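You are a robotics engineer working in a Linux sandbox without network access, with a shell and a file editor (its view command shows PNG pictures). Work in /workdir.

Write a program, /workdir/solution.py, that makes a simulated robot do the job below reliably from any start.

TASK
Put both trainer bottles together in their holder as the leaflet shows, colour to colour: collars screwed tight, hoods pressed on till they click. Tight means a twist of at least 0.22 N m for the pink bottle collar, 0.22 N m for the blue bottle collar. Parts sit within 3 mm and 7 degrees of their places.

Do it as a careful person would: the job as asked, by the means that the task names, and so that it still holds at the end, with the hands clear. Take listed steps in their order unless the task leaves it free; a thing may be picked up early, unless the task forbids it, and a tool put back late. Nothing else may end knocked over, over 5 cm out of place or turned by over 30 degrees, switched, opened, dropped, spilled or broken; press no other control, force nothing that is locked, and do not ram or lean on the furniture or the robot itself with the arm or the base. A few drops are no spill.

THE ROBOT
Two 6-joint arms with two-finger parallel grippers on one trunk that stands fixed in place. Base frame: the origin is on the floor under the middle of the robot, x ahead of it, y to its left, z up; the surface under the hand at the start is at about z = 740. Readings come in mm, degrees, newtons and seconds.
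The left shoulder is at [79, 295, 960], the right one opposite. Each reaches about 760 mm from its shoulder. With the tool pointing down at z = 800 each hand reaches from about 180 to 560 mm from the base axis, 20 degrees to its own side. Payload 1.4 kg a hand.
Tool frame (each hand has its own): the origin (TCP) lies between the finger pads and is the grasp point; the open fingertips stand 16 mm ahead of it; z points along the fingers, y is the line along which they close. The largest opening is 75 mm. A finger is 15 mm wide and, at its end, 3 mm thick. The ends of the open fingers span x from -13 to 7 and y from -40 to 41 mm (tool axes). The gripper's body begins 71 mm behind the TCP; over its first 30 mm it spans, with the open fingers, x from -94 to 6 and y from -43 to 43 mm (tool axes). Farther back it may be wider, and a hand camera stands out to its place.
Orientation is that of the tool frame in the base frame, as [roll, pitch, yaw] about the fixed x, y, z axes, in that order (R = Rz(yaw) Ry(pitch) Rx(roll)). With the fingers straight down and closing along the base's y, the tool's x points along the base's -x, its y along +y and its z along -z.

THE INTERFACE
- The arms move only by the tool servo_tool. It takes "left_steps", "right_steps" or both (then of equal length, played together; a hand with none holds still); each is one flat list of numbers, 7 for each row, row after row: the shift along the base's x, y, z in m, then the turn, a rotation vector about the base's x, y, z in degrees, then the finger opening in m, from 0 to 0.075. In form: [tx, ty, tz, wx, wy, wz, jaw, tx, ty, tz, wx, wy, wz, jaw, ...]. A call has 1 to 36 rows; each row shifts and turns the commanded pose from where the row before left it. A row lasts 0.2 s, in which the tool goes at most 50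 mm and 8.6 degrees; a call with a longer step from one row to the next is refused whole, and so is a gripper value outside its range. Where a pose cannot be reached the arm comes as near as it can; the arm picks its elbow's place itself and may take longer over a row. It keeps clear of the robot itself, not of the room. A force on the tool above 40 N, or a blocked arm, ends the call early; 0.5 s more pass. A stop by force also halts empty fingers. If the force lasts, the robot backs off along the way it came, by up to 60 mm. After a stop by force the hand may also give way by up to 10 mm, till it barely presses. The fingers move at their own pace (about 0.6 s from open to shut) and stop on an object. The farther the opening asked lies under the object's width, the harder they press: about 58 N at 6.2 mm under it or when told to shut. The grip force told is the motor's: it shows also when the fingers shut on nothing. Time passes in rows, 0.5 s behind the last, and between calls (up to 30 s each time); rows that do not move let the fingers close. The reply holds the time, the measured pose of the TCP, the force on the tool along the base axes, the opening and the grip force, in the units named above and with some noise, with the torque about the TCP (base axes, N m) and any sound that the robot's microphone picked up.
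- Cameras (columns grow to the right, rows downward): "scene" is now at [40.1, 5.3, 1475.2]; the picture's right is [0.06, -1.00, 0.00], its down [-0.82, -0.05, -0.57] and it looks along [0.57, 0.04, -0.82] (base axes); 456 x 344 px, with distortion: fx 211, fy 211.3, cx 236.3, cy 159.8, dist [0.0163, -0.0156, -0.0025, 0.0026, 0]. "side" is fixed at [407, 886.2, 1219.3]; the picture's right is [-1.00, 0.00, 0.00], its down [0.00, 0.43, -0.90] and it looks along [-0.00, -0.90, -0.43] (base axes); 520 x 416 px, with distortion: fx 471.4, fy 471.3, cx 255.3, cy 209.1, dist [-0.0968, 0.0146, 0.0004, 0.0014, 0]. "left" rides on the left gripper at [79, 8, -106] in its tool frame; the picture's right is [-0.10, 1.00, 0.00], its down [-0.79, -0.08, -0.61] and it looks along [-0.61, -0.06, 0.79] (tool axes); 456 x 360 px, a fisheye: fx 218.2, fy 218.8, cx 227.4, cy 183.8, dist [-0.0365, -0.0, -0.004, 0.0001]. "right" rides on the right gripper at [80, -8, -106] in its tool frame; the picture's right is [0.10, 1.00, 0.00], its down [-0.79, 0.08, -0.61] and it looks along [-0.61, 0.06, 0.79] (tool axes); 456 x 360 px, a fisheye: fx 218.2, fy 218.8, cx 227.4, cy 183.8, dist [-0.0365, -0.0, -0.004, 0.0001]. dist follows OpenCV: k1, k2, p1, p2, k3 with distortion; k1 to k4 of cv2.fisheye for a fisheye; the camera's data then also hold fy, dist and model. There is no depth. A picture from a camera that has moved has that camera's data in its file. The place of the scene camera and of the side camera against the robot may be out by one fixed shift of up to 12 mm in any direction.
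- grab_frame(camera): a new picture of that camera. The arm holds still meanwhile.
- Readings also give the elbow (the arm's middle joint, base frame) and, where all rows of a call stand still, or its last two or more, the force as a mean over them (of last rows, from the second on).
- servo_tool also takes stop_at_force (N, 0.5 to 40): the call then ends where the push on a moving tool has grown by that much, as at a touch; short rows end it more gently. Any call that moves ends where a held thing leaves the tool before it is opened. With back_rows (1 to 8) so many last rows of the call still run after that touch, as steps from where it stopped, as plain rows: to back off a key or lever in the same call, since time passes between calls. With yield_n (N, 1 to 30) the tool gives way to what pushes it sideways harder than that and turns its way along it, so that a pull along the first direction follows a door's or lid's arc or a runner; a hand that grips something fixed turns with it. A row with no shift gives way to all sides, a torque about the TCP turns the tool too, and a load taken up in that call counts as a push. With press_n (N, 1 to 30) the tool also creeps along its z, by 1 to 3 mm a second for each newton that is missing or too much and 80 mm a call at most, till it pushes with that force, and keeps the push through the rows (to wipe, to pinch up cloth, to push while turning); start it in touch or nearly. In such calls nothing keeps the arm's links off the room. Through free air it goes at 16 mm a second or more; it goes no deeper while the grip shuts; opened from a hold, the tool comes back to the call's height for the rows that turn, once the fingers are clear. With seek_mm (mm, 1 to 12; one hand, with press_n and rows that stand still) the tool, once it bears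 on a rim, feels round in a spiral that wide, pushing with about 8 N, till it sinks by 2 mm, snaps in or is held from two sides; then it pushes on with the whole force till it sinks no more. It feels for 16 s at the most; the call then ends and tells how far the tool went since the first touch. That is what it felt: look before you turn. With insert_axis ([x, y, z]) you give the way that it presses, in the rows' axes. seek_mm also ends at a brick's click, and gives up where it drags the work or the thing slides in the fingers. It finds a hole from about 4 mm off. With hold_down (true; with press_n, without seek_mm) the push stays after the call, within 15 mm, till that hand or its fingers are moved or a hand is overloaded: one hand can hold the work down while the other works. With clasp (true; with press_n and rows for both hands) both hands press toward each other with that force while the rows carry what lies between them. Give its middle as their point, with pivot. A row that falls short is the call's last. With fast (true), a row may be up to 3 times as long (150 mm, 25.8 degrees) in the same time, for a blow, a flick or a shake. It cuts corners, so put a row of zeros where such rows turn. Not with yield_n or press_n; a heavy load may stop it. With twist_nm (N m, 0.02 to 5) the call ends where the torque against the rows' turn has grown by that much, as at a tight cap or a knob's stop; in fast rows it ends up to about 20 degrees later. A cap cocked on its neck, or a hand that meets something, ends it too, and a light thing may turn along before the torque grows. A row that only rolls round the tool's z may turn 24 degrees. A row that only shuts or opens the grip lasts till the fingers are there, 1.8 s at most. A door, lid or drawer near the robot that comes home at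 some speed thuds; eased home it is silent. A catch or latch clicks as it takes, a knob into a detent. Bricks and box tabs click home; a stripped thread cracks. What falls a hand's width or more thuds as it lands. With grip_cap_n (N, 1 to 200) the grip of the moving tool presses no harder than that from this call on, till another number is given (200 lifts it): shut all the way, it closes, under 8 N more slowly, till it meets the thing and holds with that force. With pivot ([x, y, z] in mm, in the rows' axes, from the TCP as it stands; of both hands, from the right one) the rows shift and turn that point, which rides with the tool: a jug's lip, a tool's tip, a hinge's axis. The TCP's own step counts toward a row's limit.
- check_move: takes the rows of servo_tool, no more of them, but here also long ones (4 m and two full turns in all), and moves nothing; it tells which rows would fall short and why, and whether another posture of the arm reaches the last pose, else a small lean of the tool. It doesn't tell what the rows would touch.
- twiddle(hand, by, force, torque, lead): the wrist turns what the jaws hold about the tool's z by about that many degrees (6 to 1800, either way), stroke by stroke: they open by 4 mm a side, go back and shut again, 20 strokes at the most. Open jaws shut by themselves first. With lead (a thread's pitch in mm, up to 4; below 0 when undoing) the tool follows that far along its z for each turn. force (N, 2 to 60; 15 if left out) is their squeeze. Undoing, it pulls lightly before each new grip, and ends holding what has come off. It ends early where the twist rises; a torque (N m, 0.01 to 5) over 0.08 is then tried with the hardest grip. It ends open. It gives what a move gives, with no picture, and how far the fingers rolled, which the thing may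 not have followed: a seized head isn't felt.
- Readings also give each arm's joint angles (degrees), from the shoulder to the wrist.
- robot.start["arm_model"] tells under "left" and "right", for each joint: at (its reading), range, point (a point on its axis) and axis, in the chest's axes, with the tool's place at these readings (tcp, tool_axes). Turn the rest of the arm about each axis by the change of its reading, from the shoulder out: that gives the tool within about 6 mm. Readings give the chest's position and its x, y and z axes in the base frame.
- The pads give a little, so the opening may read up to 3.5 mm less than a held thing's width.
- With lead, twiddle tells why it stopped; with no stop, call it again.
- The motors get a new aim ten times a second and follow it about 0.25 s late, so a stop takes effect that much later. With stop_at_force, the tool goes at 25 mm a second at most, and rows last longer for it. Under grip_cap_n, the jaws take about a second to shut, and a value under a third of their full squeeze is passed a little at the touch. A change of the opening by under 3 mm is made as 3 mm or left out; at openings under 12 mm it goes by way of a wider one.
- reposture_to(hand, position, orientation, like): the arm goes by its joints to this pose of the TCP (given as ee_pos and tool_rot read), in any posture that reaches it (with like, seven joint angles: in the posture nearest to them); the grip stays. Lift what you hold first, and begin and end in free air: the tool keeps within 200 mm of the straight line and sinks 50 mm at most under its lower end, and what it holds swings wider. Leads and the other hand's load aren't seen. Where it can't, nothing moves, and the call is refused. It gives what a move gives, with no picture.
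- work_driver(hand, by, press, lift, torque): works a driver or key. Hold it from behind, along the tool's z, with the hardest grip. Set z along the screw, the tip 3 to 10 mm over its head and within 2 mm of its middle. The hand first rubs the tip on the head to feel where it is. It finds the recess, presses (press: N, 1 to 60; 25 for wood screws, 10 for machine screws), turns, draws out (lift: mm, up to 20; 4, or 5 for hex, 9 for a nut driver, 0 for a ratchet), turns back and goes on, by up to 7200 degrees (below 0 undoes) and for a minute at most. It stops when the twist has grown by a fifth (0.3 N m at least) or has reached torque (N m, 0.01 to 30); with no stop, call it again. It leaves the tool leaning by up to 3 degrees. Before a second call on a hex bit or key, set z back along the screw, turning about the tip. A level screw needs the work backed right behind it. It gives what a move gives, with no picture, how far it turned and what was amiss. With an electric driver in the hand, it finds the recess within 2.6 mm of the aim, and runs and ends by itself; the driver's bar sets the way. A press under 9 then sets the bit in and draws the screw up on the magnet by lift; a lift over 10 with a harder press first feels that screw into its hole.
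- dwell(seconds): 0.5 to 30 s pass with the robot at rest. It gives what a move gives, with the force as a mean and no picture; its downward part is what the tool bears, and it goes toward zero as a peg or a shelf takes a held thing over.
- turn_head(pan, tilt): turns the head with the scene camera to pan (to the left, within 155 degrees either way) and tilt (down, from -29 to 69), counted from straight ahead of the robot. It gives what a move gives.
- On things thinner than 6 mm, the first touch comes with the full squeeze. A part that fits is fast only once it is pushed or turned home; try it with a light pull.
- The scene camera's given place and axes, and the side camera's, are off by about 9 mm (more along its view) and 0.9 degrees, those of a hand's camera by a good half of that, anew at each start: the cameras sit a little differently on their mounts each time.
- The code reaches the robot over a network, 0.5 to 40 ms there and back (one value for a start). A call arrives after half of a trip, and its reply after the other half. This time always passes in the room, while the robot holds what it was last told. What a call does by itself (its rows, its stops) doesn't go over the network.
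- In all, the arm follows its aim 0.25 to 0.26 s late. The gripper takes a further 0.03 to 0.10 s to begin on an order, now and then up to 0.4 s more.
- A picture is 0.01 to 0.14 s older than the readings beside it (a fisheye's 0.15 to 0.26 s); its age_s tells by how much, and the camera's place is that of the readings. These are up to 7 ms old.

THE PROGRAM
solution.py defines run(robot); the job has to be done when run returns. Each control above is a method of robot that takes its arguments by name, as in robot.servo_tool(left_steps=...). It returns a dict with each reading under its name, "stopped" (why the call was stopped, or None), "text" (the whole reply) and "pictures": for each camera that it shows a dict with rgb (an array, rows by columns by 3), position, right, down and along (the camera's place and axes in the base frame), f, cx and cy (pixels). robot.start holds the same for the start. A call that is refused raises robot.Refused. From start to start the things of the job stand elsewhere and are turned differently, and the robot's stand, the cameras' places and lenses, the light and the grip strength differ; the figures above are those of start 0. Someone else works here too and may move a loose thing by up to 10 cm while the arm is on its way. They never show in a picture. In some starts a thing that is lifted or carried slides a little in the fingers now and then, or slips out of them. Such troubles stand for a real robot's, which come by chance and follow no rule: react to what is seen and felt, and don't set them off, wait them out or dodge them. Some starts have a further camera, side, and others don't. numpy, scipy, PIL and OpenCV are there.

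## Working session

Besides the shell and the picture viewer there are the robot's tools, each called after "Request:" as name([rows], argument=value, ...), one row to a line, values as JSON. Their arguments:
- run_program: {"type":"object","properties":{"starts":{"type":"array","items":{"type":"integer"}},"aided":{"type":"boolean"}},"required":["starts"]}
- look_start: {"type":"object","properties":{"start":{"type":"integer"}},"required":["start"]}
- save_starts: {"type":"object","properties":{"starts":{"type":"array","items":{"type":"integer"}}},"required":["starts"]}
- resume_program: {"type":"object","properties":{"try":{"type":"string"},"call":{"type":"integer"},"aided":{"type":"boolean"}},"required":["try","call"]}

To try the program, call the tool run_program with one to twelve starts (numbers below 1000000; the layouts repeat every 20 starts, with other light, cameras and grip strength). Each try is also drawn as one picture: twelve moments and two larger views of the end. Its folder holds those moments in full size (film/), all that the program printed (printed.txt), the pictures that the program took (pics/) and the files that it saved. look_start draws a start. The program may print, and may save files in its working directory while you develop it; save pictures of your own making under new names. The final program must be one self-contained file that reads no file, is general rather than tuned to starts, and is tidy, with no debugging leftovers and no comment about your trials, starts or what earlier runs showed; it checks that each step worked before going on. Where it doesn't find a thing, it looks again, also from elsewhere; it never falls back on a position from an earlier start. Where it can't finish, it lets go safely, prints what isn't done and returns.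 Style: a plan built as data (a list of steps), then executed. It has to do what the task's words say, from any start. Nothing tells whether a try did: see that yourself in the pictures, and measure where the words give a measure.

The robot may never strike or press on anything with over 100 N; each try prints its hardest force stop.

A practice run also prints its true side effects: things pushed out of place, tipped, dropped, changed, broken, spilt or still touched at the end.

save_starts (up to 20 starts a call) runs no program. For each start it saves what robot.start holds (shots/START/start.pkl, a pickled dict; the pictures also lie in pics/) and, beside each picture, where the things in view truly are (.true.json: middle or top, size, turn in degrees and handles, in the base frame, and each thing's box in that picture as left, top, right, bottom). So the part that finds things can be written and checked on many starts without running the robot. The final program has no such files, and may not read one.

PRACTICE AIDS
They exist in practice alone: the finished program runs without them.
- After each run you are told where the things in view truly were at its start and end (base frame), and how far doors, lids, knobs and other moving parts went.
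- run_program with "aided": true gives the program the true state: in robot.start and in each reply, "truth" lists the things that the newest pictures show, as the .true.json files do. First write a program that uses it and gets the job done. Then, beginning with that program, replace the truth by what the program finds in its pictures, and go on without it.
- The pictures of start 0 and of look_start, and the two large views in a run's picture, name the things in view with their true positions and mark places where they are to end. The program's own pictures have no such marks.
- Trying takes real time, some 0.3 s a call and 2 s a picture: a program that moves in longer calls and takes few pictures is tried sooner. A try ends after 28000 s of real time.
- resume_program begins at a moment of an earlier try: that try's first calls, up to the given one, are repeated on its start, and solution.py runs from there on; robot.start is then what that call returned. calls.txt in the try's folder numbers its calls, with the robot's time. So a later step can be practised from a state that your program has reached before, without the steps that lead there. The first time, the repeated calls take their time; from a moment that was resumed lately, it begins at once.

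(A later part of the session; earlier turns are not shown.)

```bash
cd /workdir && ls && ls src dev && wc -l src/* && cat build.py && cat dev/hooks.py && cat dev/x4.py
```

```text
build.py
caltest.py
dev
e1.py
e2.py
ed.py
errfit.py
errfit2.py
fingfit.py
fitk.py
kin.py
lk.py
pics
runs
sfm.py
shapefit.py
shapefit2.py
shots
show.py
solution.py
src
start0
t_all.sh
t_arm.py
t_body.py
t_calls.py
t_col.py
t_col2.py
t_find.py
t_hold.py
t_hold2.py
t_hold3.py
t_k.py
t_lag.py
t_lag2.py
t_leaf.py
t_mock.py
t_moved.py
t_ov.py
t_plan.py
t_res.py
t_scr.py
t_sv.py
t_sv2.py
t_wb.py
t_zoom.py
tl.py
up.py
v
dev:
__pycache__
base.py
calib.py
cam.py
hooks.py
sol.py
tools.py
track.py
x1.py
x2.py
x3.py
x4.py

src:
a_geometry.py
b_arm.py
c_shapes.py
d_world.py
e_planner.py
f_rig.py
g_skills.py
  184 src/a_geometry.py
  242 src/b_arm.py
  301 src/c_shapes.py
  261 src/d_world.py
  359 src/e_planner.py
  156 src/f_rig.py
  400 src/g_skills.py
 1903 total
import glob,sys
src=''.join(open(f).read() for f in sorted(glob.glob('/workdir/src/[a-z]_*.py'))).rstrip()+'\n'
open('/workdir/dev/sol.py','w').write(src)
if len(sys.argv)>1 and sys.argv[1]=='final': open('/workdir/solution.py','w').write(src)
elif len(sys.argv)>1: open('/workdir/solution.py','w').write(src+'\n\n'+''.join(open(f).read() for f in sys.argv[1:]))
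# ---- development harness
import pickle, os, time, sys, traceback
np.set_printoptions(precision=1, suppress=True, linewidth=200)
def P(*a):
    with open('out.txt','a') as f: print(*a,file=f)
class Proxy:
    """Counts the calls and logs them."""
    def __init__(s,robot,n=0): s.r=robot; s.start=robot.start; s.Refused=robot.Refused; s.n=n; s.truth=None; s.t=0; pickle.dump(robot.start,open('start.pkl','wb'))
    def __getattr__(s,name):
        def call(**kw):
            r=getattr(s.r,name)(**kw); s.n+=1
            if r.get('truth'): s.truth=r['truth']
            s.t=r.get('time_s',s.t)
            e={k:v for k,v in r.items() if k not in('pictures','text','arm_model')}
            if name=='grab_frame': e['png']=cv2.imencode('.png',r['pictures'][kw['camera']]['rgb'])[1]
            else: e['text']=r.get('text')
            with open('calls.pkl','ab') as f: pickle.dump((s.n,name,kw,e),f)
            if r.get('stopped'): P('   STOP',s.n,r['stopped'])
            if r.get('heard'): P('   HEARD',s.n,r['heard'])
            if name!='grab_frame':
                odd=[l for l in (r.get('text') or '').split('\n') if not l.startswith(('left_','right_','time_s','chest','head pan','stops so far','left joints','right joints','heard'))]
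                if odd: P('   TEXT',s.n,odd)
            return r
        return call
def freeze(w):
    return dict(x={h:a.x.copy() for h,a in w.arms.items()},q={h:(a.q.copy(),a.jaw) for h,a in w.arms.items()},cov=w.cov.astype(np.float64),last={a.hand:q for a,q in w.last_seen.items()},
        parts={k:(None if p.place is None else (p.place.R.copy(),p.place.p.copy()),p.arm.hand if p.arm else None,p.fitted,w.slot[p].start) for k,p in w.parts.items()},
        stands={(p.colour,p.kind):s for p,s in w.stands.items()},back=w.back,trays={c:(t.R,t.p) for c,t in w.trays.items()},wb={h:a.white_balance for h,a in w.arms.items()},mount={h:(a.nominal_mount.R,a.nominal_mount.p) for h,a in w.arms.items()})
def thaw(w,d):
    for h,a in w.arms.items():
        a.x=d['x'][h].copy(); a.q,a.jaw=d['q'][h]; a.white_balance=d['wb'][h]; a.nominal_mount=Pose(*d['mount'][h]); w.last_seen[a]=d['last'][h]
    for k,p in w.parts.items():
        pl,h,p.fitted,st=d['parts'][k]; p.place=None if pl is None else Pose(pl[0].copy(),pl[1].copy()); p.arm=w.arms[h] if h else None; w.slot[p]=slice(st,st+6)
    if d['cov'] is not None: w.cov=d['cov'].copy()
    w.stands={w.parts[k]:s for k,s in d['stands'].items()}; w.back=d['back']; w.trays={c:Pose(*t) for c,t in d.get('trays',{}).items()}
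def truth_of(T,part):
    key={'well':'holder','teat':'wide teat','straw':'straw','bottle':part.colour+' trainer','ring':part.colour+' handle','collar':part.colour+' bottle collar','hood':part.colour+' teat hood'}[part.kind]
    T=[t for t in T or [] if key in t['name']]
    if not T: return None
    t=min(T,key=lambda t:norm(np.array(t['centre'])-part.pose.p)); c=np.array(t['centre'],float)
    if part.kind=='well': c=c+rz(np.radians(t['yaw']))[:,0]*(-65 if part.colour=='pink' else 65)
    return c,t
class Dev:
    def save_state(s,tag):
        pickle.dump(dict(n=s.robot.n,world=freeze(s.world),aim={h:(a.R,a.p) for h,a in s.aim.items()},jaw=dict(s.jaw),way_out={h:(a.R,a.p) for h,a in s.way_out.items()},taken={(p.colour,p.kind):(a.R,a.p) for p,a in s.taken_from.items()},heard=s.heard,extra=getattr(s,'extra',None)),open(f'state_{tag}.pkl','wb')); P(f'#### state {tag} call {s.robot.n} t={s.robot.t}')
    def load_state(s,path):
        d=pickle.load(open(path,'rb')); thaw(s.world,d['world']); s.aim={h:Pose(*a) for h,a in d['aim'].items()}; s.jaw=d['jaw']; s.robot.n=d['n']; s.extra=d['extra']; s.note(s.robot.start)
        s.way_out={h:Pose(*a) for h,a in d.get('way_out',{}).items()}; s.taken_from={s.world.parts[k]:Pose(*a) for k,a in d.get('taken',{}).items()}; s.heard=d.get('heard','')
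    def look(s,hand):
        shot=s.shoot(hand); before=freeze(s.world); before['cov']=before['cov'].astype(np.float32); sup=s.world.observe(shot); after=freeze(s.world); after['cov']=None
        with open('looks.pkl','ab') as f: pickle.dump((s.robot.n,hand,before,after,{(p.colour,p.kind):v for p,v in sup.items()}),f)
        txt=''
        for p in s.world.known():
            if p.arm and all(q.place is not None for q in s.world.parts.values() if q.kind in('well','bottle')):
                seat=s.world.seat(p); txt+=f' | held {p.kind} {sup.get(p,-1):.2f} in {p.place.p} lean {p.pose.lean:.1f} off {p.pose.p-seat.p}'
                a,b=truth_of(s.robot.truth,p),truth_of(s.robot.truth,s.world.parts[p.colour,'well' if p.kind=='bottle' else 'bottle'])
                if a and b: txt+=f" true {(a[0]-b[0])[:2]} z{a[1]['foot_top_z']} t{a[1]['tilt']}"
        P(f'  look {s.robot.n} {hand[0]}',' '.join(f'{p.colour[0]}{p.kind[:2]}{v*10:.0f}' for p,v in sup.items()),txt)
        return sup
    def report(s,colour=None):
        for p in s.world.known():
            a=truth_of(s.robot.truth,p)
            if colour is None or p.colour==colour and (p.fitted or p.kind=='well'):
                P('     ',p,p.pose.p,f'lean {p.pose.lean:.1f} yaw {np.degrees(p.pose.yaw):.0f}',*(() if a is None else ('true',a[0],a[1]['foot_top_z'],a[1]['yaw'],a[1]['tilt'])))
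    def status(s,hand,tag=''):
        m=read_pose(s.reading,hand); g=m.gap(s.aim[hand]); r=s.reading
        P(f'   {tag} n{s.robot.n} z {s.arms[hand].tool().p[2]:.1f} lag {g[3:]} {np.degrees(g[:3])} F {r[hand+"_contact_force"]} T {r[hand+"_wrist_torque"]} w {r[hand+"_gripper_width"]} g {r[hand+"_grip_force"]}')
    def yaws(s,c,kinds=KINDS):
        out=''
        for k in kinds:
            p=s.world.parts[c,k]; a=p.place is not None and truth_of(s.robot.truth,p)
            if a and (p.fitted or p.arm or k=='well'): out+=f" {k[:2]} {a[0]} y{a[1]['yaw']:.0f} t{a[1]['tilt']}"
        P('     T',out)
def resumed(cls,robot,d,tag):
    now=robot.start; p=Proxy(robot); p.start=pickle.load(open(f'/workdir/runs/{d}/start.pkl','rb')); pickle.dump(p.start,open('start.pkl','wb'))
    s=cls(p); p.start=now; s.load_state(f'/workdir/runs/{d}/state_{tag}.pkl'); return s
class X(Dev,Worker):
    def fingers(s,hand,jaw,force=None):
        Worker.fingers(s,hand,jaw,force); s.status(hand,f'fingers {hand} {jaw} {force}')
    def handles(s,colour,turn=0.):
        y=Worker.handles(s,colour,turn); P('  handles',round(y,1)); s.yaws(colour,('well','bottle','ring','collar')); return y
    strokes=0
    def wring(s,collar,way):
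        axis=s.world.seat(collar).p; o=OTHER[way.hand]; s.strokes+=1
        if s.strokes==2: s.fingers(o,0,50); s.fingers(way.hand,0,50)
        P('wring',way.hand,way.spin,np.degrees(np.arccos(-way.grip.R[2,2])),round(s.torque(way.hand,axis),2),round(s.torque(o,axis),2)); s.status(way.hand,'T'); s.status(o,'H')
        for k,tool in enumerate(s.spiral(collar,way.stroke,2)):
            s.trace(way.hand,[tool],rest=3); P(f'  step {k} turner {s.torque(way.hand,axis):.2f} holder {s.torque(o,axis):.2f} heading {heading(s.arms[way.hand].tool()):.1f} {heading(s.arms[o].tool()):.1f}'); s.status(way.hand,'T'); s.status(o,'H')
            s.shoot(way.hand); s.yaws(collar.colour,('well','bottle','ring','collar'))
        return s.strokes>=2
    def let_collar_go(s,collar):
        Worker.let_collar_go(s,collar); s.shoot('left'); s.yaws(collar.colour,('well','bottle','ring','collar'))
    def send(s,paths,rest=1,**o):
        r=Worker.send(s,paths,rest,**o)
        if getattr(s,'chatty',0):
            for h in paths: s.status(h,'sent')
        return r
def run(robot):
    s=resumed(X,robot,'008_start44','done_pink_collar')
    for action,kind in (('tighten','collar'),('align','ring'),('fit','hood'),('click','hood')):
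        try:
            P('=====',action,kind); s.chatty=action=='click'; getattr(s,action)(s.world.parts['pink',kind]); s.yaws('pink'); s.save_state(f'{action}_{kind}')
        except Exception: P(traceback.format_exc())
    s.chatty=0; s.finish(); s.look('left'); s.report('pink')
```

```bash
cd /workdir && cat src/a_geometry.py src/b_arm.py
```

```text
"""Puts two trainer bottles together in their holder.

The hand cameras find the parts by their outlines, and the same measurements calibrate the arms.
Each step of PLAN is planned round the things on the table, steered by sight and checked.
Lengths are in mm and angles in radians, unless a name or a docstring says degrees.
"""
import itertools
from dataclasses import dataclass

import cv2
import numpy as np
from scipy.spatial.distance import cdist
from scipy.spatial.transform import Rotation

cv2.setNumThreads(1)

# ---------------------------------------------------------------- geometry and kinematics

UP = np.array([0., 0., 1.])
TABLE = 740.
SIDE = {"left": 1, "right": -1}
OTHER = {"left": "right", "right": "left"}
JOINT_LOW = np.radians([-148, -88, 25, -88, -88, -118])
JOINT_HIGH = np.radians([148, 118, 175, 88, 88, 118])
WRIST_TO_TCP = np.array([44, 0, 166.3])
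UPPER_ARM, FOREARM, WRIST = 264., np.array([-60., 0., 245.]), 74.
OPEN = 75.


def rx(a):
    c, s = np.cos(a), np.sin(a)
    return np.array([[1, 0, 0], [0, c, -s], [0, s, c]])


def ry(a):
    c, s = np.cos(a), np.sin(a)
    return np.array([[c, 0, s], [0, 1, 0], [-s, 0, c]])


def rz(a):
    c, s = np.cos(a), np.sin(a)
    return np.array([[c, -s, 0], [s, c, 0], [0, 0, 1]])


def expm(v):
    return cv2.Rodrigues(np.asarray(v, float))[0]


def logm(R):
    return Rotation.from_matrix(R).as_rotvec()


def skew(v):
    return np.array([[0, -v[2], v[1]], [v[2], 0, -v[0]], [-v[1], v[0], 0]])


def norm(v):
    return np.linalg.norm(v, axis=-1)


def unit(v):
    return v / (norm(v)[..., None] + 1e-12)


def wrap(a, period=2 * np.pi):
    return (a + period / 2) % period - period / 2


def azimuth(v):
    return np.arctan2(v[1], v[0])


def turns(axes, points):
    """Twists (columns, about the origin) of turns about the axes through the points."""
    return np.r_[axes.T, np.cross(points, axes).T]


def shifts(axes):
    return np.r_[0 * axes.T, axes.T]


def about(point):
    """Takes a twist about the origin to the turn and the shift of a point."""
    A = np.eye(6)
    A[3:, :3] = -skew(point)
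    return A


@dataclass
class Pose:
    R: np.ndarray
    p: np.ndarray

    def __matmul__(self, other):
        return Pose(self.R @ other.R, self.p + self.R @ other.p)

    def inverse(self):
        return Pose(self.R.T, -self.R.T @ self.p)

    def apply(self, X):
        return X @ self.R.T + self.p

    def local(self, X):
        return (X - self.p) @ self.R

    def moved(self, shift):
        return Pose(self.R, self.p + shift)

    def turned(self, R, centre):
        return Pose(R @ self.R, centre + R @ (self.p - centre))

    def nudged(self, step):
        return Pose(expm(step[:3]) @ self.R, self.p + step[3:])

    def gap(self, goal):
        """The step that nudges this pose to the goal."""
        return np.r_[logm(goal.R @ self.R.T), goal.p - self.p]

    @property
    def yaw(self):
        return azimuth(self.R[:, 0])

    @property
    def lean(self):
        """Degrees between the z axis and the vertical."""
        return np.degrees(np.arccos(np.clip(self.R[2, 2], -1, 1)))


def pointing(yaw, tilt):
    """Tool axes with the fingers tilted from straight down toward a heading, both in degrees."""
    return rz(np.radians(yaw)) @ ry(np.radians(180 - tilt))


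def shoulder(hand):
    return np.array([60., 300. * SIDE[hand], 960.])


def forward(hand, q):
    """The tool's pose, and a point and the direction of each joint's axis."""
    R = rz(q[0])
    points, axes = [shoulder(hand), shoulder(hand) + 20 * R[:, 0]], [UP] + [R[:, 1]] * 3
    for angle, link in zip(q[1:4], (UPPER_ARM * UP, FOREARM, WRIST * UP)):
        R = R @ ry(angle)
        points.append(points[-1] + R @ link)
    R1 = R @ rx(q[4]) @ rz(q[5])
    return (Pose(R1, points[-1] + R1 @ WRIST_TO_TCP), np.array(points + points[-1:]),
            np.array(axes + [R[:, 0], R1[:, 2]]))


def inverse(hand, pose):
    """Joint angles for a tool pose, or None where it is out of reach."""
    w = pose.p - pose.R @ WRIST_TO_TCP - shoulder(hand)
    heading = azimuth(w)
    L = rz(-heading) @ pose.R
    pitch = np.arctan2(L[0, 2], L[2, 2]) % (2 * np.pi)
    swing = -np.arcsin(np.clip(L[1, 2], -1, 1))
    M = rx(-swing) @ ry(-pitch) @ L
    out = np.hypot(w[0], w[1]) - 20 - WRIST * np.sin(pitch)
    up = w[2] - WRIST * np.cos(pitch)
    fore = norm(FOREARM)
    c = (out ** 2 + up ** 2 - UPPER_ARM ** 2 - fore ** 2) / (2 * UPPER_ARM * fore)
    if abs(c) > 1:
        return None
    bend = np.arccos(c)
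    lift = np.arctan2(out, up) - np.arctan2(fore * np.sin(bend), UPPER_ARM + fore * c)
    elbow = bend + np.arctan2(-FOREARM[0], FOREARM[2])
    return np.array([heading, lift, elbow, pitch - lift - elbow, swing, np.arctan2(M[1, 0], M[0, 0])])


def joint_room(q):
    """Degrees left to the nearest joint limit."""
    return -99. if q is None else np.degrees(min((q - JOINT_LOW).min(), (JOINT_HIGH - q).min()))


def read_pose(reading, hand):
    R = Rotation.from_euler("xyz", reading[hand + "_tool_rot"], degrees=True).as_matrix()
    return Pose(R, np.array(reading[hand + "_ee_pos"], float))


def read_joints(reading, hand):
    s, a = SIDE[hand], reading[hand + "_joint angles"]
    return np.radians([-s * a[0], a[1], a[3], a[4], -s * (a[5] - 90), -s * a[6]])


# ---------------------------------------------------------------- the arms and their cameras

FINGER_FRONT, FINGER_TIP = 7.1, 15.5
FINGER_THICKNESS = ([-72, -62, -50, -35, -20, -12, -4, 5, 15], [28, 27.5, 23.35, 17.18, 10.86, 7.49, 5.86, 4.3, 2.5])
FINGER_BACK = ([-72, -45, -35, -25, -15, -5, 5, 15], [-80, -48.12, -40.49, -33.64, -27.12, -20.77, -13.78, -4.33])
LINK_WEIGHTS = np.array([14.4, 9.6, 4.6, 3.9, 6.9])


class Lens:
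    """A fisheye lens."""

    def __init__(self, picture):
        self.f = np.array([picture["f"], picture["fy"]])
        self.centre = np.array([picture["cx"], picture["cy"]])
        self.k = np.array(picture["dist"], float)
        self.size = picture["rgb"].shape[:2]
        v, u = np.indices(self.size)
        self.lit = ((np.hypot(u - self.centre[0], v - self.centre[1]) < self.f[0])
                    & (u > 3) & (v > 3) & (u < self.size[1] - 4) & (v < self.size[0] - 4))

    def stretch(self, angle):
        a, k = np.minimum(angle * angle, 2.2), self.k
        return 1 + a * (k[0] + a * (k[1] + a * (k[2] + a * k[3])))

    def project(self, X):
        r = np.hypot(X[..., 0], X[..., 1]) + 1e-9
        angle = np.arctan2(r, X[..., 2])
        return X[..., :2] * (angle * self.stretch(angle) / r)[..., None] * self.f + self.centre

    def rays(self, pixels):
        m = (pixels - self.centre) / self.f
        angle = r = norm(m)[..., None] + 1e-12
        for _ in range(8):
            angle = r / self.stretch(angle)
        return np.concatenate([m * np.sin(angle) / r, np.cos(angle)], -1)


def sample(image, pixels, how=cv2.INTER_LINEAR):
    pixels = pixels.astype(np.float32)
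    return cv2.remap(image, pixels[..., 0], pixels[..., 1], how, borderMode=cv2.BORDER_REPLICATE)


def peaks(score, strength):
    """For each row the column of the best score, and the fraction of a column to the strength's crest."""
    k = score[:, 1:-1].argmax(1) + 1
    a, b, c = (strength[np.arange(len(k)), k + d] for d in (-1, 0, 1))
    return k, np.clip(.5 * (a - c) / np.minimum(a - 2 * b + c, -1e-3), -1, 1)


class Arm:
    """Tells where the tool and its camera truly are at given joint readings.

    The errors x are: joint offsets, sag under gravity, shift and tilt of the arm's foot,
    turn and shift of the camera on its mount, and a small rest that changes with the posture.
    """
    OFFSET, SAG, FOOT, TILT, MOUNT, REST = (slice(0, 6), slice(6, 10), slice(10, 13), slice(13, 15),
                                            slice(15, 21), slice(21, 27))
    SIZE = 27
    MEAN = np.r_[np.zeros(6), np.radians([.05, .05, .42, .42]), np.zeros(17)]
    SPREAD = np.r_[np.radians([1.5, 1.5, 1.5, 3, 3, 3, .04, .08, .15, .3]), 10, 7, 6,
                   np.radians([.7, .7, .45, .45, .45]), 6, 6, 6, np.radians([.12] * 3), .6, .6, .6]

    def __init__(self, hand, start):
        picture = start["pictures"][hand]
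        u, _, v = np.linalg.svd(np.array([picture["right"], picture["down"], picture["along"]], float).T)
        self.hand, self.lens, self.x = hand, Lens(picture), self.MEAN.copy()
        self.nominal_mount = read_pose(start, hand).inverse() @ Pose(u @ v, np.array(picture["position"], float))
        self.q, self.jaw = read_joints(start, hand), start[hand + "_gripper_width"]
        self.white_balance = np.ones(3, np.float32)

    def fit_white_balance(self, shots):
        pixels = np.concatenate([shot.rgb[::3, ::3].reshape(-1, 3) for shot in shots])
        pixels = pixels[pixels.max(1) < 250]
        white = pixels[pixels.min(1) >= np.percentile(pixels.min(1), 92)].mean(0)
        self.white_balance = (white.mean() / white).astype(np.float32)

    def gravity(self, q):
        """Torques (N m) of the arm's weight on the four joints that sag."""
        tool, points, axes = forward(self.hand, q)
        centres = np.r_[(points[1:4] + points[2:5]) / 2, [points[4], points[4] + 80 * tool.R[:, 2]]]
        arms = np.array([LINK_WEIGHTS[j - 1:] @ (centres[j - 1:] - points[j]) for j in range(1, 5)]) / 1000
        return arms[:, 0] * axes[1:5, 1] - arms[:, 1] * axes[1:5, 0]

    def bend(self, q):
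        return self.x[self.OFFSET] + np.r_[0, self.x[self.SAG] * self.gravity(q), 0]

    def foot(self):
        level = Pose(np.eye(3), self.x[self.FOOT])
        return level.turned(expm(np.r_[self.x[self.TILT], 0]), shoulder(self.hand))

    def tool(self, q=None):
        q = self.q if q is None else q
        return (self.foot() @ forward(self.hand, q + self.bend(q))[0]).nudged(self.x[self.REST])

    def mount(self):
        return self.nominal_mount.nudged(self.x[self.MOUNT])

    def camera(self, q=None):
        return self.tool(q) @ self.mount()

    def joints_for(self, pose):
        """The joint readings at which the tool truly has this pose, or None."""
        true = inverse(self.hand, self.foot().inverse() @ pose.nudged(-self.x[self.REST]))
        return None if true is None else true - self.bend(true - self.x[self.OFFSET])

    def twists(self, q=None):
        """How the tool and the camera move with each of the errors."""
        q = self.q if q is None else q
        tool, points, axes = forward(self.hand, q + self.bend(q))
        J = np.zeros((6, self.SIZE))
        J[:, self.OFFSET] = turns(axes, points + self.x[self.FOOT])
        J[:, self.SAG] = J[:, 1:5] * self.gravity(q)
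        J[:, self.FOOT] = shifts(np.eye(3))
        J[:, self.TILT] = turns(np.eye(3)[:2], shoulder(self.hand))
        tool = self.tool(q)
        J[:, self.REST] = np.c_[turns(np.eye(3), tool.p), shifts(np.eye(3))]
        K = J.copy()
        K[:, self.MOUNT] = np.c_[turns(tool.R.T, tool.apply(self.mount().p)), shifts(tool.R.T)]
        return J, K

    def finger_edges(self, jaw, mount):
        """Pixels on the fingers' outline in the hand's own camera, and their outward normals."""
        zo, zi = np.linspace(13, -48, 40), np.linspace(13, -40, 24)
        pixels, normals = [], []
        for side in (1, -1):
            outer = np.c_[FINGER_FRONT + 0 * zo, side * (jaw / 2 + np.interp(zo, *FINGER_THICKNESS)), zo]
            inner = np.c_[np.interp(zi, *FINGER_BACK), side * jaw / 2 + 0 * zi, zi]
            tip = np.array([[FINGER_FRONT, side * (jaw / 2 + 1.25), FINGER_TIP]] * 4)
            outer, inner, tip = (self.lens.project(mount.local(X)) for X in (outer, inner, tip))
            for line, outward in ((outer, side), (inner, -side)):
                n = np.gradient(line, axis=0)[:, ::-1] * [1, -1]
                pixels.append(line)
                normals.append(n * np.sign(n[:, :1]) * outward)
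            pixels.append(tip)
            normals.append(tip - (outer[3] + inner[2]) / 2)
        return np.concatenate(pixels), unit(np.concatenate(normals))

    def fit_mount(self, shots):
        """Places the camera on the hand by the outline of the dark fingers; returns the fit's information."""
        prior = np.diag(self.SPREAD[self.MOUNT] ** -2.)
        greys = [shot.rgb.mean(2, dtype=np.float32) for shot in shots]
        for reach in (26, 22, 18, 12, 8, 5, 3, 2, 2, 2):
            H, b, mount = prior.copy(), -prior @ self.x[self.MOUNT], self.mount()
            for grey, shot in zip(greys, shots):
                U, n = self.finger_edges(shot.jaw, mount)
                t = np.arange(-reach - 3, reach + 3.01, .5)
                I = sample(grey, U[:, None] + n[:, None] * t[:, None], cv2.INTER_CUBIC)
                rise = I[:, 7:-5] - I[:, 5:-7]
                score = rise * (I[:, 2:-10] < np.median(grey[270:290, 200:250]) + 45)
                k, fraction = peaks(score, rise)
                off = t[6:-6][k] + .5 * fraction
                w = np.clip((score[np.arange(len(k)), k] - 8) / 30, 0, 1) / (1 + (4 * off / reach) ** 2)
                J = np.array([((self.finger_edges(shot.jaw, mount.nudged(e * 1e-4))[0] - U) * n).sum(1) / 1e-4
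                              for e in np.eye(6)])
                H += 4 * (J * w) @ J.T / len(shots)
                b += 4 * J @ (w * off) / len(shots)
            self.x[self.MOUNT] += np.linalg.solve(H, b)
        return H

    def gripper_mask(self, jaw, grow):
        """The pixels of the hand's own camera that its gripper covers."""
        mask, z = np.zeros(self.lens.size, np.uint8), np.linspace(16, -72, 23)
        y = np.linspace(-70, 70, 15)
        palm = self.lens.project(self.mount().local(np.c_[FINGER_FRONT + 0 * y, y, -58 + 0 * y]))
        polygons = [np.r_[palm, [[palm[-1, 0], len(mask)], [palm[0, 0], len(mask)]]]]
        for side in (1, -1):
            outer = np.c_[FINGER_FRONT + 0 * z, side * (jaw / 2 + np.interp(z, *FINGER_THICKNESS)), z]
            for x in (np.interp(z, *FINGER_BACK), FINGER_FRONT + 0 * z):
                inner = np.c_[x, side * jaw / 2 + 0 * z, z]
                polygons.append(self.lens.project(self.mount().local(np.r_[outer, inner[::-1]])))
        for polygon in polygons:
            cv2.fillPoly(mask, [np.round(polygon).astype(np.int32)], 1)
        return cv2.dilate(mask, np.ones((2 * grow + 1,) * 2, np.uint8)) > 0


@dataclass
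class Shot:
    """A picture of a hand's camera, with the arm's joints and the opening of its fingers."""
    arm: Arm
    rgb: np.ndarray
    q: np.ndarray
    jaw: float


def matched_rays(shots):
    """Features that two shots share: the shots' numbers and the rays in their cameras."""
    rays, codes, pairs = [], [], []
    for shot in shots:
        free = shot.arm.lens.lit & ~shot.arm.gripper_mask(shot.jaw, 6)
        grey = cv2.cvtColor(shot.rgb, cv2.COLOR_RGB2GRAY)
        keys, code = cv2.SIFT_create(contrastThreshold=.015).detectAndCompute(grey, free.astype(np.uint8))
        small = np.array([key.size < 10 for key in keys])
        rays.append(shot.arm.lens.rays(np.array([key.pt for key in keys])[small] - .25))
        codes.append(np.sqrt(code[small] / code[small].sum(1, keepdims=True)))
    for i, j in itertools.combinations(range(len(shots)), 2):
        alike = codes[i] @ codes[j].T
        best, two = alike.argmax(1), 1 - np.partition(alike, -2, axis=1)[:, -2:]
        sure = (alike.argmax(0)[best] == np.arange(len(best))) & (two[:, 1] < .6 * two[:, 0])
        if sure.sum() > 12:
            pairs.append((np.full(sure.sum(), i), np.full(sure.sum(), j), rays[i][sure], rays[j][best[sure]]))
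    return [np.concatenate(column) for column in zip(*pairs)]


def calibrate(arms, shots):
    """Fits the arms' errors so that the rays of shared features meet; returns their covariance."""
    n, size = len(shots), len(arms) * Arm.SIZE
    prior = np.diag(np.r_[np.tile(Arm.SPREAD, len(arms)), np.tile(Arm.SPREAD[Arm.REST], n)] ** -2.)
    for k, arm in enumerate(arms):
        own = slice(k * Arm.SIZE + Arm.MOUNT.start, k * Arm.SIZE + Arm.MOUNT.stop)
        prior[own, own] = arm.fit_mount([shot for shot in shots if shot.arm is arm])
        arm.fit_white_balance([shot for shot in shots if shot.arm is arm])
    I, J, rays_i, rays_j = matched_rays(shots)
    change, rows = np.zeros(size + 6 * n), np.arange(len(I))
    for scale in (15, 10, 8, 5, 4, 3, 2, 2, 1.5, 1, 1, .7, .7, .6, .6, .6):
        G, cameras = np.zeros((n, 6, len(change))), []
        for i, shot in enumerate(shots):
            k, rest = arms.index(shot.arm) * Arm.SIZE, slice(size + 6 * i, size + 6 * i + 6)
            cameras.append((shot.arm.tool(shot.q).nudged(change[rest])) @ shot.arm.mount())
            moves = about(cameras[-1].p) @ shot.arm.twists(shot.q)[1]
            G[i, :, k:k + Arm.REST.start], G[i, :, rest] = moves[:, :Arm.REST.start], moves[:, Arm.REST]
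        R, C = np.array([c.R for c in cameras]), np.array([c.p for c in cameras])
        a, b, t = np.einsum("nij,nj->ni", R[I], rays_i), np.einsum("nij,nj->ni", R[J], rays_j), C[I] - C[J]
        ta, tb, tt = ((t * v).sum(1, keepdims=True) for v in (a, b, t))
        span = np.sqrt(2 * tt - ta ** 2 - tb ** 2) + 1e-6
        miss = (t * np.cross(a, b)).sum(1, keepdims=True) / span
        f = miss / span
        along = np.cross(a, b) - f * (2 * t - ta * a - tb * b)
        M = np.zeros((len(I), n, 6))
        M[rows, I] = np.c_[np.cross(a, np.cross(b, t)) + f * ta * np.cross(a, t), along] / span
        M[rows, J] = np.c_[np.cross(b, np.cross(t, a)) + f * tb * np.cross(b, t), -along] / span
        focal, G = arms[0].lens.f[0], G.reshape(6 * n, -1)
        M, miss = focal * M.reshape(len(I), -1), focal * miss[:, 0]
        w = ((tt > 25 ** 2) & (span ** 2 > .1 * tt))[:, 0] / (1 + (miss / scale) ** 2) ** (1 + .5 * (scale < 2))
        w /= (2 * scale) ** 2
        H = G.T @ ((M.T * w) @ M) @ G + prior
        step = -np.linalg.solve(H, G.T @ (M.T @ (w * miss)) + prior @ change)
        change += step
        for k, arm in enumerate(arms):
            arm.x += step[k * Arm.SIZE:(k + 1) * Arm.SIZE]
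    return np.linalg.inv(H)[:size, :size]
```

```bash
cd /workdir && cat src/c_shapes.py
```

```text
# ---------------------------------------------------------------- the parts and their outlines

HIDDEN, WHITE, PAINTED, BORDER = -1, 0, 1, 2
MODEL_ERROR = np.r_[np.radians([1., 1., 1.]), .2, .2, .2]
HUE = dict(pink=[.7, -.7, 0], blue=[-.7, 0, .7], green=[-.55, .8, -.25], yellow=[.55, .25, -.8])


class Shape:
    """A turned part: its section as corners (r, z, paint of the next side), and its handles if it has any."""
    CELLS = 4
    HANDLE_RADIUS = 4.9
    step = .9

    def __init__(self, section, handle=None):
        self.corners = np.array([c[:2] for c in section], float)
        self.paint = np.array([c[2] if len(c) > 2 else PAINTED for c in section])
        self.sides = np.roll(self.corners, -1, 0) - self.corners
        self.normals = unit(self.sides[:, ::-1] * [1, -1])
        self.handle = None if handle is None else np.array(handle, float)
        extent = self.corners if handle is None else np.r_[self.corners, self.handle + [5, -5]]
        self.low, self.top, self.width = extent[:, 1].min(), extent[:, 1].max(), extent[:, 0].max()
        self.radius = self.corners[:, 0].max()
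        self.middle = UP * (self.low + self.top) / 2
        self.bound = np.hypot(self.width, (self.top - self.low) / 2) + 1
        painted = self.corners[(self.paint == PAINTED) | (np.roll(self.paint, 1) == PAINTED)]
        self.mark = UP * np.average(painted[:, 1], weights=painted[:, 0])
        self.grid = np.zeros((int((self.top - self.low + 4) * self.CELLS), int((self.width + 2) * self.CELLS)), np.uint8)
        cv2.fillPoly(self.grid, [self.cell(self.corners)], 2 if (self.paint == WHITE).any() else 1)
        if handle is not None:
            line = cv2.polylines(np.ones_like(self.grid), [self.cell(self.handle)], False, 0)
            self.to_handle = cv2.distanceTransform(line, cv2.DIST_L2, 5) / self.CELLS

    def cell(self, rz_points):
        return np.round((rz_points - [0, self.low - 2]) * self.CELLS).astype(np.int32)

    def solid(self, X):
        """0 outside the part, 1 inside a painted part, 2 inside a white one."""
        row = np.clip(((X[..., 2] - self.low + 2) * self.CELLS + .5).astype(int), 0, len(self.grid) - 1)

        def column(r):
            return np.minimum((r * self.CELLS + .5).astype(int), self.grid.shape[1] - 1)

        inside = self.grid[row, column(np.hypot(X[..., 0], X[..., 1]))]
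        if self.handle is None:
            return inside
        return inside | (np.hypot(self.to_handle[row, column(abs(X[..., 0]))], X[..., 1]) < self.HANDLE_RADIUS)

    def outline(self, eye, step):
        """Edge points as seen from the eye, the normals away from their paint, and their kinds."""
        points, normals, kinds = [], [], []
        away, facing = np.hypot(eye[0], eye[1]) + 1e-9, np.arctan2(eye[1], eye[0])

        def round_axis(r, z, angle):
            return np.c_[r * np.cos(angle + facing), r * np.sin(angle + facing), z + 0 * angle]

        def spread(start, side, spacing):
            count = max(1, int(norm(side) / spacing + .5))
            return start + side * ((np.arange(count) + .5) / count)[:, None]

        def add(X, N, kind):
            points.append(X)
            normals.append(N)
            kinds.extend([kind] * len(X))

        for i, (r, z) in enumerate(self.corners):
            n0, n1, paint0, paint1 = self.normals[i - 1], self.normals[i], self.paint[i - 1], self.paint[i]
            if r > 1 and HIDDEN not in (paint0, paint1):
                angle = np.linspace(0, 2 * np.pi, int(2 * np.pi * r / step) + 3, endpoint=False)
                front0, front1 = (n[0] * (away * np.cos(angle) - r) + n[1] * (eye[2] - z) for n in (n0, n1))
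                if paint0 != paint1:
                    keep, kind = (front0 > 0) & (front1 > 0), BORDER
                    out = self.sides[i] if paint0 else -self.sides[i - 1]
                else:
                    keep, kind, out = (front0 * front1 < 0) & (n0[0] * n1[1] > n0[1] * n1[0]), paint0, n0 + n1
                X = round_axis(r, z, angle[keep])
                N = np.cross(np.cross(UP, X), X - eye)
                add(X, N * np.sign((N * round_axis(*out, angle[keep])).sum(1, keepdims=True)), kind)
            if abs(n1[0]) > .05 and paint1 != HIDDEN and max(r, r + self.sides[i, 0]) > 1:
                c = (r - n1[1] * (eye[2] - z) / n1[0]) / away
                for angle in (np.arccos(c), -np.arccos(c)) if abs(c) < 1 else ():
                    along = spread(self.corners[i], self.sides[i], step)
                    angles = np.full(len(along), angle)
                    add(round_axis(*along.T, angles), round_axis(*n1, angles), paint1)
        for a, b in zip(self.handle, self.handle[1:]) if self.handle is not None else ():
            along = spread(a, b - a, 1.5 * step)
            for flip in (1, -1):
                X = np.c_[flip * along[:, 0], 0 * along[:, 0], along[:, 1]]
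                N = unit(np.cross([flip * (b - a)[0], 0, (b - a)[1]], X - eye))
                add(np.r_[X + N * self.HANDLE_RADIUS, X - N * self.HANDLE_RADIUS], np.r_[N, -N], PAINTED)
        return np.concatenate(points), unit(np.concatenate(normals)), np.array(kinds)


SHAPES = dict(
    well=Shape([(28.1, 8), (32.6, 6.6), (32, 27.6), (28.2, 27.6)]),
    bottle=Shape([(0, 0, WHITE), (25, 0, WHITE), (26.5, 2, WHITE), (26.8, 66.4), (26.8, 78.6, WHITE),
                  (25.8, 88.2, WHITE), (20.2, 94, WHITE), (20.2, 112, WHITE), (17.5, 112, WHITE),
                  (17.5, 90, HIDDEN), (0, 90, HIDDEN)]),
    ring=Shape([(20.5, 0), (26.1, -.3), (26.1, 6.1), (20.3, 6.1)],
               handle=[(29, 2), (41.5, 1), (46, -3), (52, -16), (50, -37), (41, -54)]),
    straw=Shape([(0, 0, HIDDEN), (3.7, 0, HIDDEN), (3.7, 44, HIDDEN), (3.7, 46), (3.7, 85.6), (20.2, 85.6),
                 (20.2, 88), (7.3, 88), (7.3, 98), (0, 98, HIDDEN)]),
    teat=Shape([(0, 0), (20, 0), (20, 2.7), (16.5, 2.7), (16.5, 10), (14.5, 17), (9.8, 22), (5.6, 28),
                (5.6, 39), (0, 39)]),
    collar=Shape([(21.3, 0), (25.5, 0), (25.9, 18.7), (23.2, 18.7), (23.3, 24.8), (16.3, 24.8), (16.3, 20),
                  (21.3, 20)]),
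    hood=Shape([(0, 0), (25.8, 0), (25.3, 18), (23.8, 28), (21.8, 35), (16, 40.5), (8, 43), (0, 44)]),
)
SOFT = dict(teat=11.2)
DISC = Shape([(0, -3), (20, -3), (20, .5), (0, .5)])


class Squeezed:
    """A soft shape, narrowed to a share of its width along a direction."""

    def __init__(self, shape, direction, share):
        self.shape, self.squeeze = shape, np.eye(3) - (1 - share) * np.outer(direction, direction)
        self.relax = np.linalg.inv(self.squeeze)

    def __getattr__(self, name):
        return getattr(self.shape, name)

    def solid(self, X):
        return self.shape.solid(X @ self.relax)

    def outline(self, eye, step):
        X, N, kind = self.shape.outline(eye @ self.relax, step)
        return X @ self.squeeze, unit(N @ self.relax), kind


class Gripper:
    """A gripper as something that hides edges."""
    middle, bound, step = np.array([-25., 0., -35.]), 110., 1.5

    def __init__(self, jaw):
        self.jaw = jaw

    def solid(self, X):
        x, y, z = X[..., 0], abs(X[..., 1]) - self.jaw / 2, X[..., 2]
        finger = (z < FINGER_TIP + 1.5) & (y > 0) & (y < np.interp(z, *FINGER_THICKNESS) + 1.5)
        palm = (z < -56) & (abs(X[..., 1]) < 70)
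        return 3 * ((finger | palm) & (x < FINGER_FRONT + 1.5) & (x > np.interp(z, *FINGER_BACK) - 1.5))


class Part:
    """A part of the job. Its place is in the base frame, or in the tool frame of the arm that holds it."""

    def __init__(self, kind, colour, place=None):
        self.kind, self.colour, self.place = kind, colour, place
        self.paint = dict(straw="green", teat="yellow").get(kind, colour)
        self.arm = None
        self.fitted = False

    def __str__(self):
        return f"{self.colour} {self.kind}"

    @property
    def shape(self):
        if self.arm and self.kind in SOFT:
            return Squeezed(SHAPES[self.kind], self.place.R[1], np.clip((self.arm.jaw + .6) / SOFT[self.kind], .5, 1))
        return SHAPES[self.kind]

    @property
    def pose(self):
        return self.arm.tool() @ self.place if self.arm else self.place


def tint(pixels, paint):
    """How strongly pixels have a paint's colour: under 0.5 not, over 1 surely. Shade and glare both dull it."""
    r, g, b = pixels[..., 0], pixels[..., 1], pixels[..., 2]
    vivid = np.interp(r + g + b, [0, 280, 450, 765], [.2, 1, 1, .45]).astype(np.float32)
    if paint == "pink":
        return np.minimum((r - g - .8 * np.maximum(g - b, 0)) / vivid / 38, 2 - (g - b) / vivid / 12)
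    if paint == "blue":
        return (b - r) / vivid / 33
    if paint == "green":
        return (g - np.maximum(r, b)) / vivid / 28
    return np.min([(np.minimum(r, g) - b) / vivid / 36, (r - g) / vivid / 8 + .5, (r - 40) / 35], 0)


def first_hit(shape, pose, eye, rays):
    """How far the rays run till they meet the shape, and what they meet there."""
    start, rays = pose.local(eye), rays @ pose.R
    closest = rays @ (shape.middle - start)
    near = norm(start + rays * closest[:, None] - shape.middle) < shape.bound
    distance, what = np.full(len(rays), np.inf), np.zeros(len(rays), int)
    if near.any():
        t = (closest[near, None] + np.arange(-shape.bound, shape.bound, shape.step)).astype(np.float32)
        met = shape.solid(start.astype(np.float32) + rays[near, None].astype(np.float32) * t[..., None]) * (t > 0)
        first = np.arange(len(t)), (met > 0).argmax(1)
        what[near], distance[near] = met[first], np.where(met[first] > 0, t[first], np.inf)
    return distance, what


def enough(outline):
    return (outline[2] != WHITE).sum() >= 15


class View:
    """A shot with its camera's pose and the things that stand in its way, as (shape, pose, paint)."""

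    def __init__(self, shot, camera, blockers):
        self.image, self.lens = shot.rgb * shot.arm.white_balance, shot.arm.lens
        self.camera, self.blockers, self.tints = camera, blockers, {}

    def project(self, X):
        return self.lens.project(self.camera.local(X))

    def painted(self, paint):
        if paint not in self.tints:
            self.tints[paint] = np.clip(2 * tint(self.image, paint) - .7, 0, 1) * self.lens.lit
        return self.tints[paint]

    def on_level(self, pixel, height):
        """Where a pixel's ray comes down to a height."""
        ray = self.camera.R @ self.lens.rays(pixel)
        return self.camera.p + ray * (height - self.camera.p[2]) / min(ray[2], -.05)

    def visible(self, part, pose, blockers):
        """The points of the part's outline that show, in its own frame, with their normals and kinds."""
        eye = self.camera.p
        distance = norm(pose.apply(part.shape.middle) - eye)
        X, N, kind = part.shape.outline(pose.local(eye), max(1.5, distance / 110))
        beside = pose.apply(X + N * max(.8, distance / 200))
        shows = sample(self.lens.lit.view(np.uint8), self.project(beside)[None], cv2.INTER_NEAREST)[0] > 0
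        for shape, place, paint in [(part.shape, pose, part.paint)] + blockers:
            k = np.nonzero(shows)[0]
            reach, what = first_hit(shape, place, eye, unit(beside[k] - eye))
            slack = 8 * (kind[k] == BORDER) * (place is pose)
            merges = (what == 1) & (paint == part.paint) & (kind[k] == PAINTED) | (what == 2) & (kind[k] == WHITE)
            shows[k[merges | (reach < norm(beside[k] - eye) - slack)]] = False
        return X[shows], N[shows], kind[shows]

    def trace(self, pose, outline):
        """The outline's pixels, their normals, and how the pixels move along these with a shift of the points."""
        X, N = pose.apply(outline[0]), outline[1] @ pose.R.T
        U = self.project(X)
        G = np.stack([self.project(X + .1 * e) - U for e in np.eye(3)], -1) * 10
        n = unit(np.einsum("nij,nj->ni", G, np.cross(N, X - self.camera.p))[:, ::-1] * [1, -1])
        n *= np.sign(np.einsum("ni,nij,nj->n", n, G, N))[:, None]
        return U, n, np.einsum("ni,nij->nj", n, G)

    def edges(self, paint, U, n, kind, reach):
        """Pixels from the outline to the picture's edges along the normals, and how sure each one is."""
        t = np.arange(-reach - 3, reach + 3.01, .5)
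        line, aside = U[:, None] + n[:, None] * t[:, None], n[:, None, ::-1] * [.7, -.7]
        I = np.maximum(sum(sample(self.image, line + s * aside, cv2.INTER_CUBIC) for s in (1, -1)) / 2, 0)
        light = 100 * (I / 150) ** 1.5
        change = (light[:, 7:-5] - light[:, 5:-7] + .5 * (light[:, 8:-4] - light[:, 4:-8])) / 2
        white, c = (kind == WHITE)[:, None], tint(I, paint)
        strength = np.where(white, norm(change), .35 * norm(change) + 2 * np.maximum(-change @ HUE[paint], 0))
        inner, outer = np.max([c[:, 4:-8], c[:, 2:-10], c[:, :-12]], 0), np.minimum(c[:, 9:-3], c[:, 11:-1])
        sure = np.clip(2.5 * (inner - outer) - .5, 0, 1) * np.clip(3 * inner - 1, 0, 1) * np.clip(2 - 2 * outer, 0, 1)
        sure = np.where(white, .3 * (I[:, 3:-9].min(2) > .8 * I[:, 3:-9].max(2)) * (inner < .5), sure)
        sure[:, 1:-1] *= (strength[:, 1:-1] >= strength[:, 2:]) & (strength[:, 1:-1] >= strength[:, :-2])
        k, fraction = peaks(np.sqrt(strength) * sure / (1 + (t[6:-6] / reach / 1.3) ** 2), strength)
        best = np.arange(len(k)), k
        return t[6:-6][k] + .5 * fraction, sure[best] * np.clip((strength[best] - 3) / 12, 0, 1)

    def measure(self, part, pose, outline, reach):
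        """The share of the outline that the picture bears out, and normal equations for the part's turn and shift.

        They allow for an outline that is drawn a little too wide, and for the error of the part's model.
        """
        X, _, kind = outline
        U, n, G = self.trace(pose, outline)
        off, sure = self.edges(part.paint, U, n, kind, reach)
        support = np.mean((np.minimum(1.5 * sure, 1) * (abs(off) < .6 * reach))[kind != WHITE])
        w = sure / (off ** 2 + (.3 * reach) ** 2) / 2 * np.clip((support - .25) / .2, 0, 1)
        J = np.c_[np.cross(X @ pose.R.T, G), G, kind != WHITE]
        H, g = (J.T * w) @ J, J.T @ (w * off)
        widening = H[:6, 6] / (H[6, 6] + 1 / .3 ** 2)
        H, g = H[:6, :6] - np.outer(widening, H[6, :6]), g[:6] - widening * g[6]
        keep = np.eye(6) - H @ np.linalg.inv(H + np.diag(MODEL_ERROR ** -2.))
        return support, keep @ H, keep @ g

    def match(self, part, pose, radius):
        """Slides the part on its level to where its paint fits the picture best, within so many pixels."""
        outline = self.visible(part, pose, [])
        if not enough(outline):
            return 0., pose
        U, n, _ = (v[outline[2] != WHITE] for v in self.trace(pose, outline))
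        grid = np.arange(-radius, radius + .1, max(1., radius / 14))
        moves = np.stack(np.meshgrid(grid, grid), -1).reshape(-1, 1, 2)
        inner, outer = (sample(self.painted(part.paint), U + moves + d * n) for d in (-1.3, 2.2))
        scores = (inner * (1 - outer)).mean(1)
        mark = pose.apply(part.shape.mark)
        found = self.on_level(self.project(mark) + moves[scores.argmax(), 0], mark[2])
        return scores.max(), pose.moved((found - mark) * [1, 1, 0])

    def patches(self, paint, known):
        """Middles and radii (pixels) of the patches of a paint that none of the known parts accounts for."""
        mask = (self.painted(paint) > .6).astype(np.uint8)
        for part in known:
            if part.paint == paint:
                X, N, kind = part.shape.outline(part.pose.local(self.camera.p), 5.)
                hull = cv2.convexHull(self.project(part.pose.apply((X + 3 * N)[kind != WHITE])).astype(np.int32))
                cv2.fillConvexPoly(mask, hull, 0)
        _, _, boxes, middles = cv2.connectedComponentsWithStats(mask)
        return [(middle, max(box[2:4]) / 2) for box, middle in zip(boxes[1:], middles[1:]) if box[4] > 40]
```

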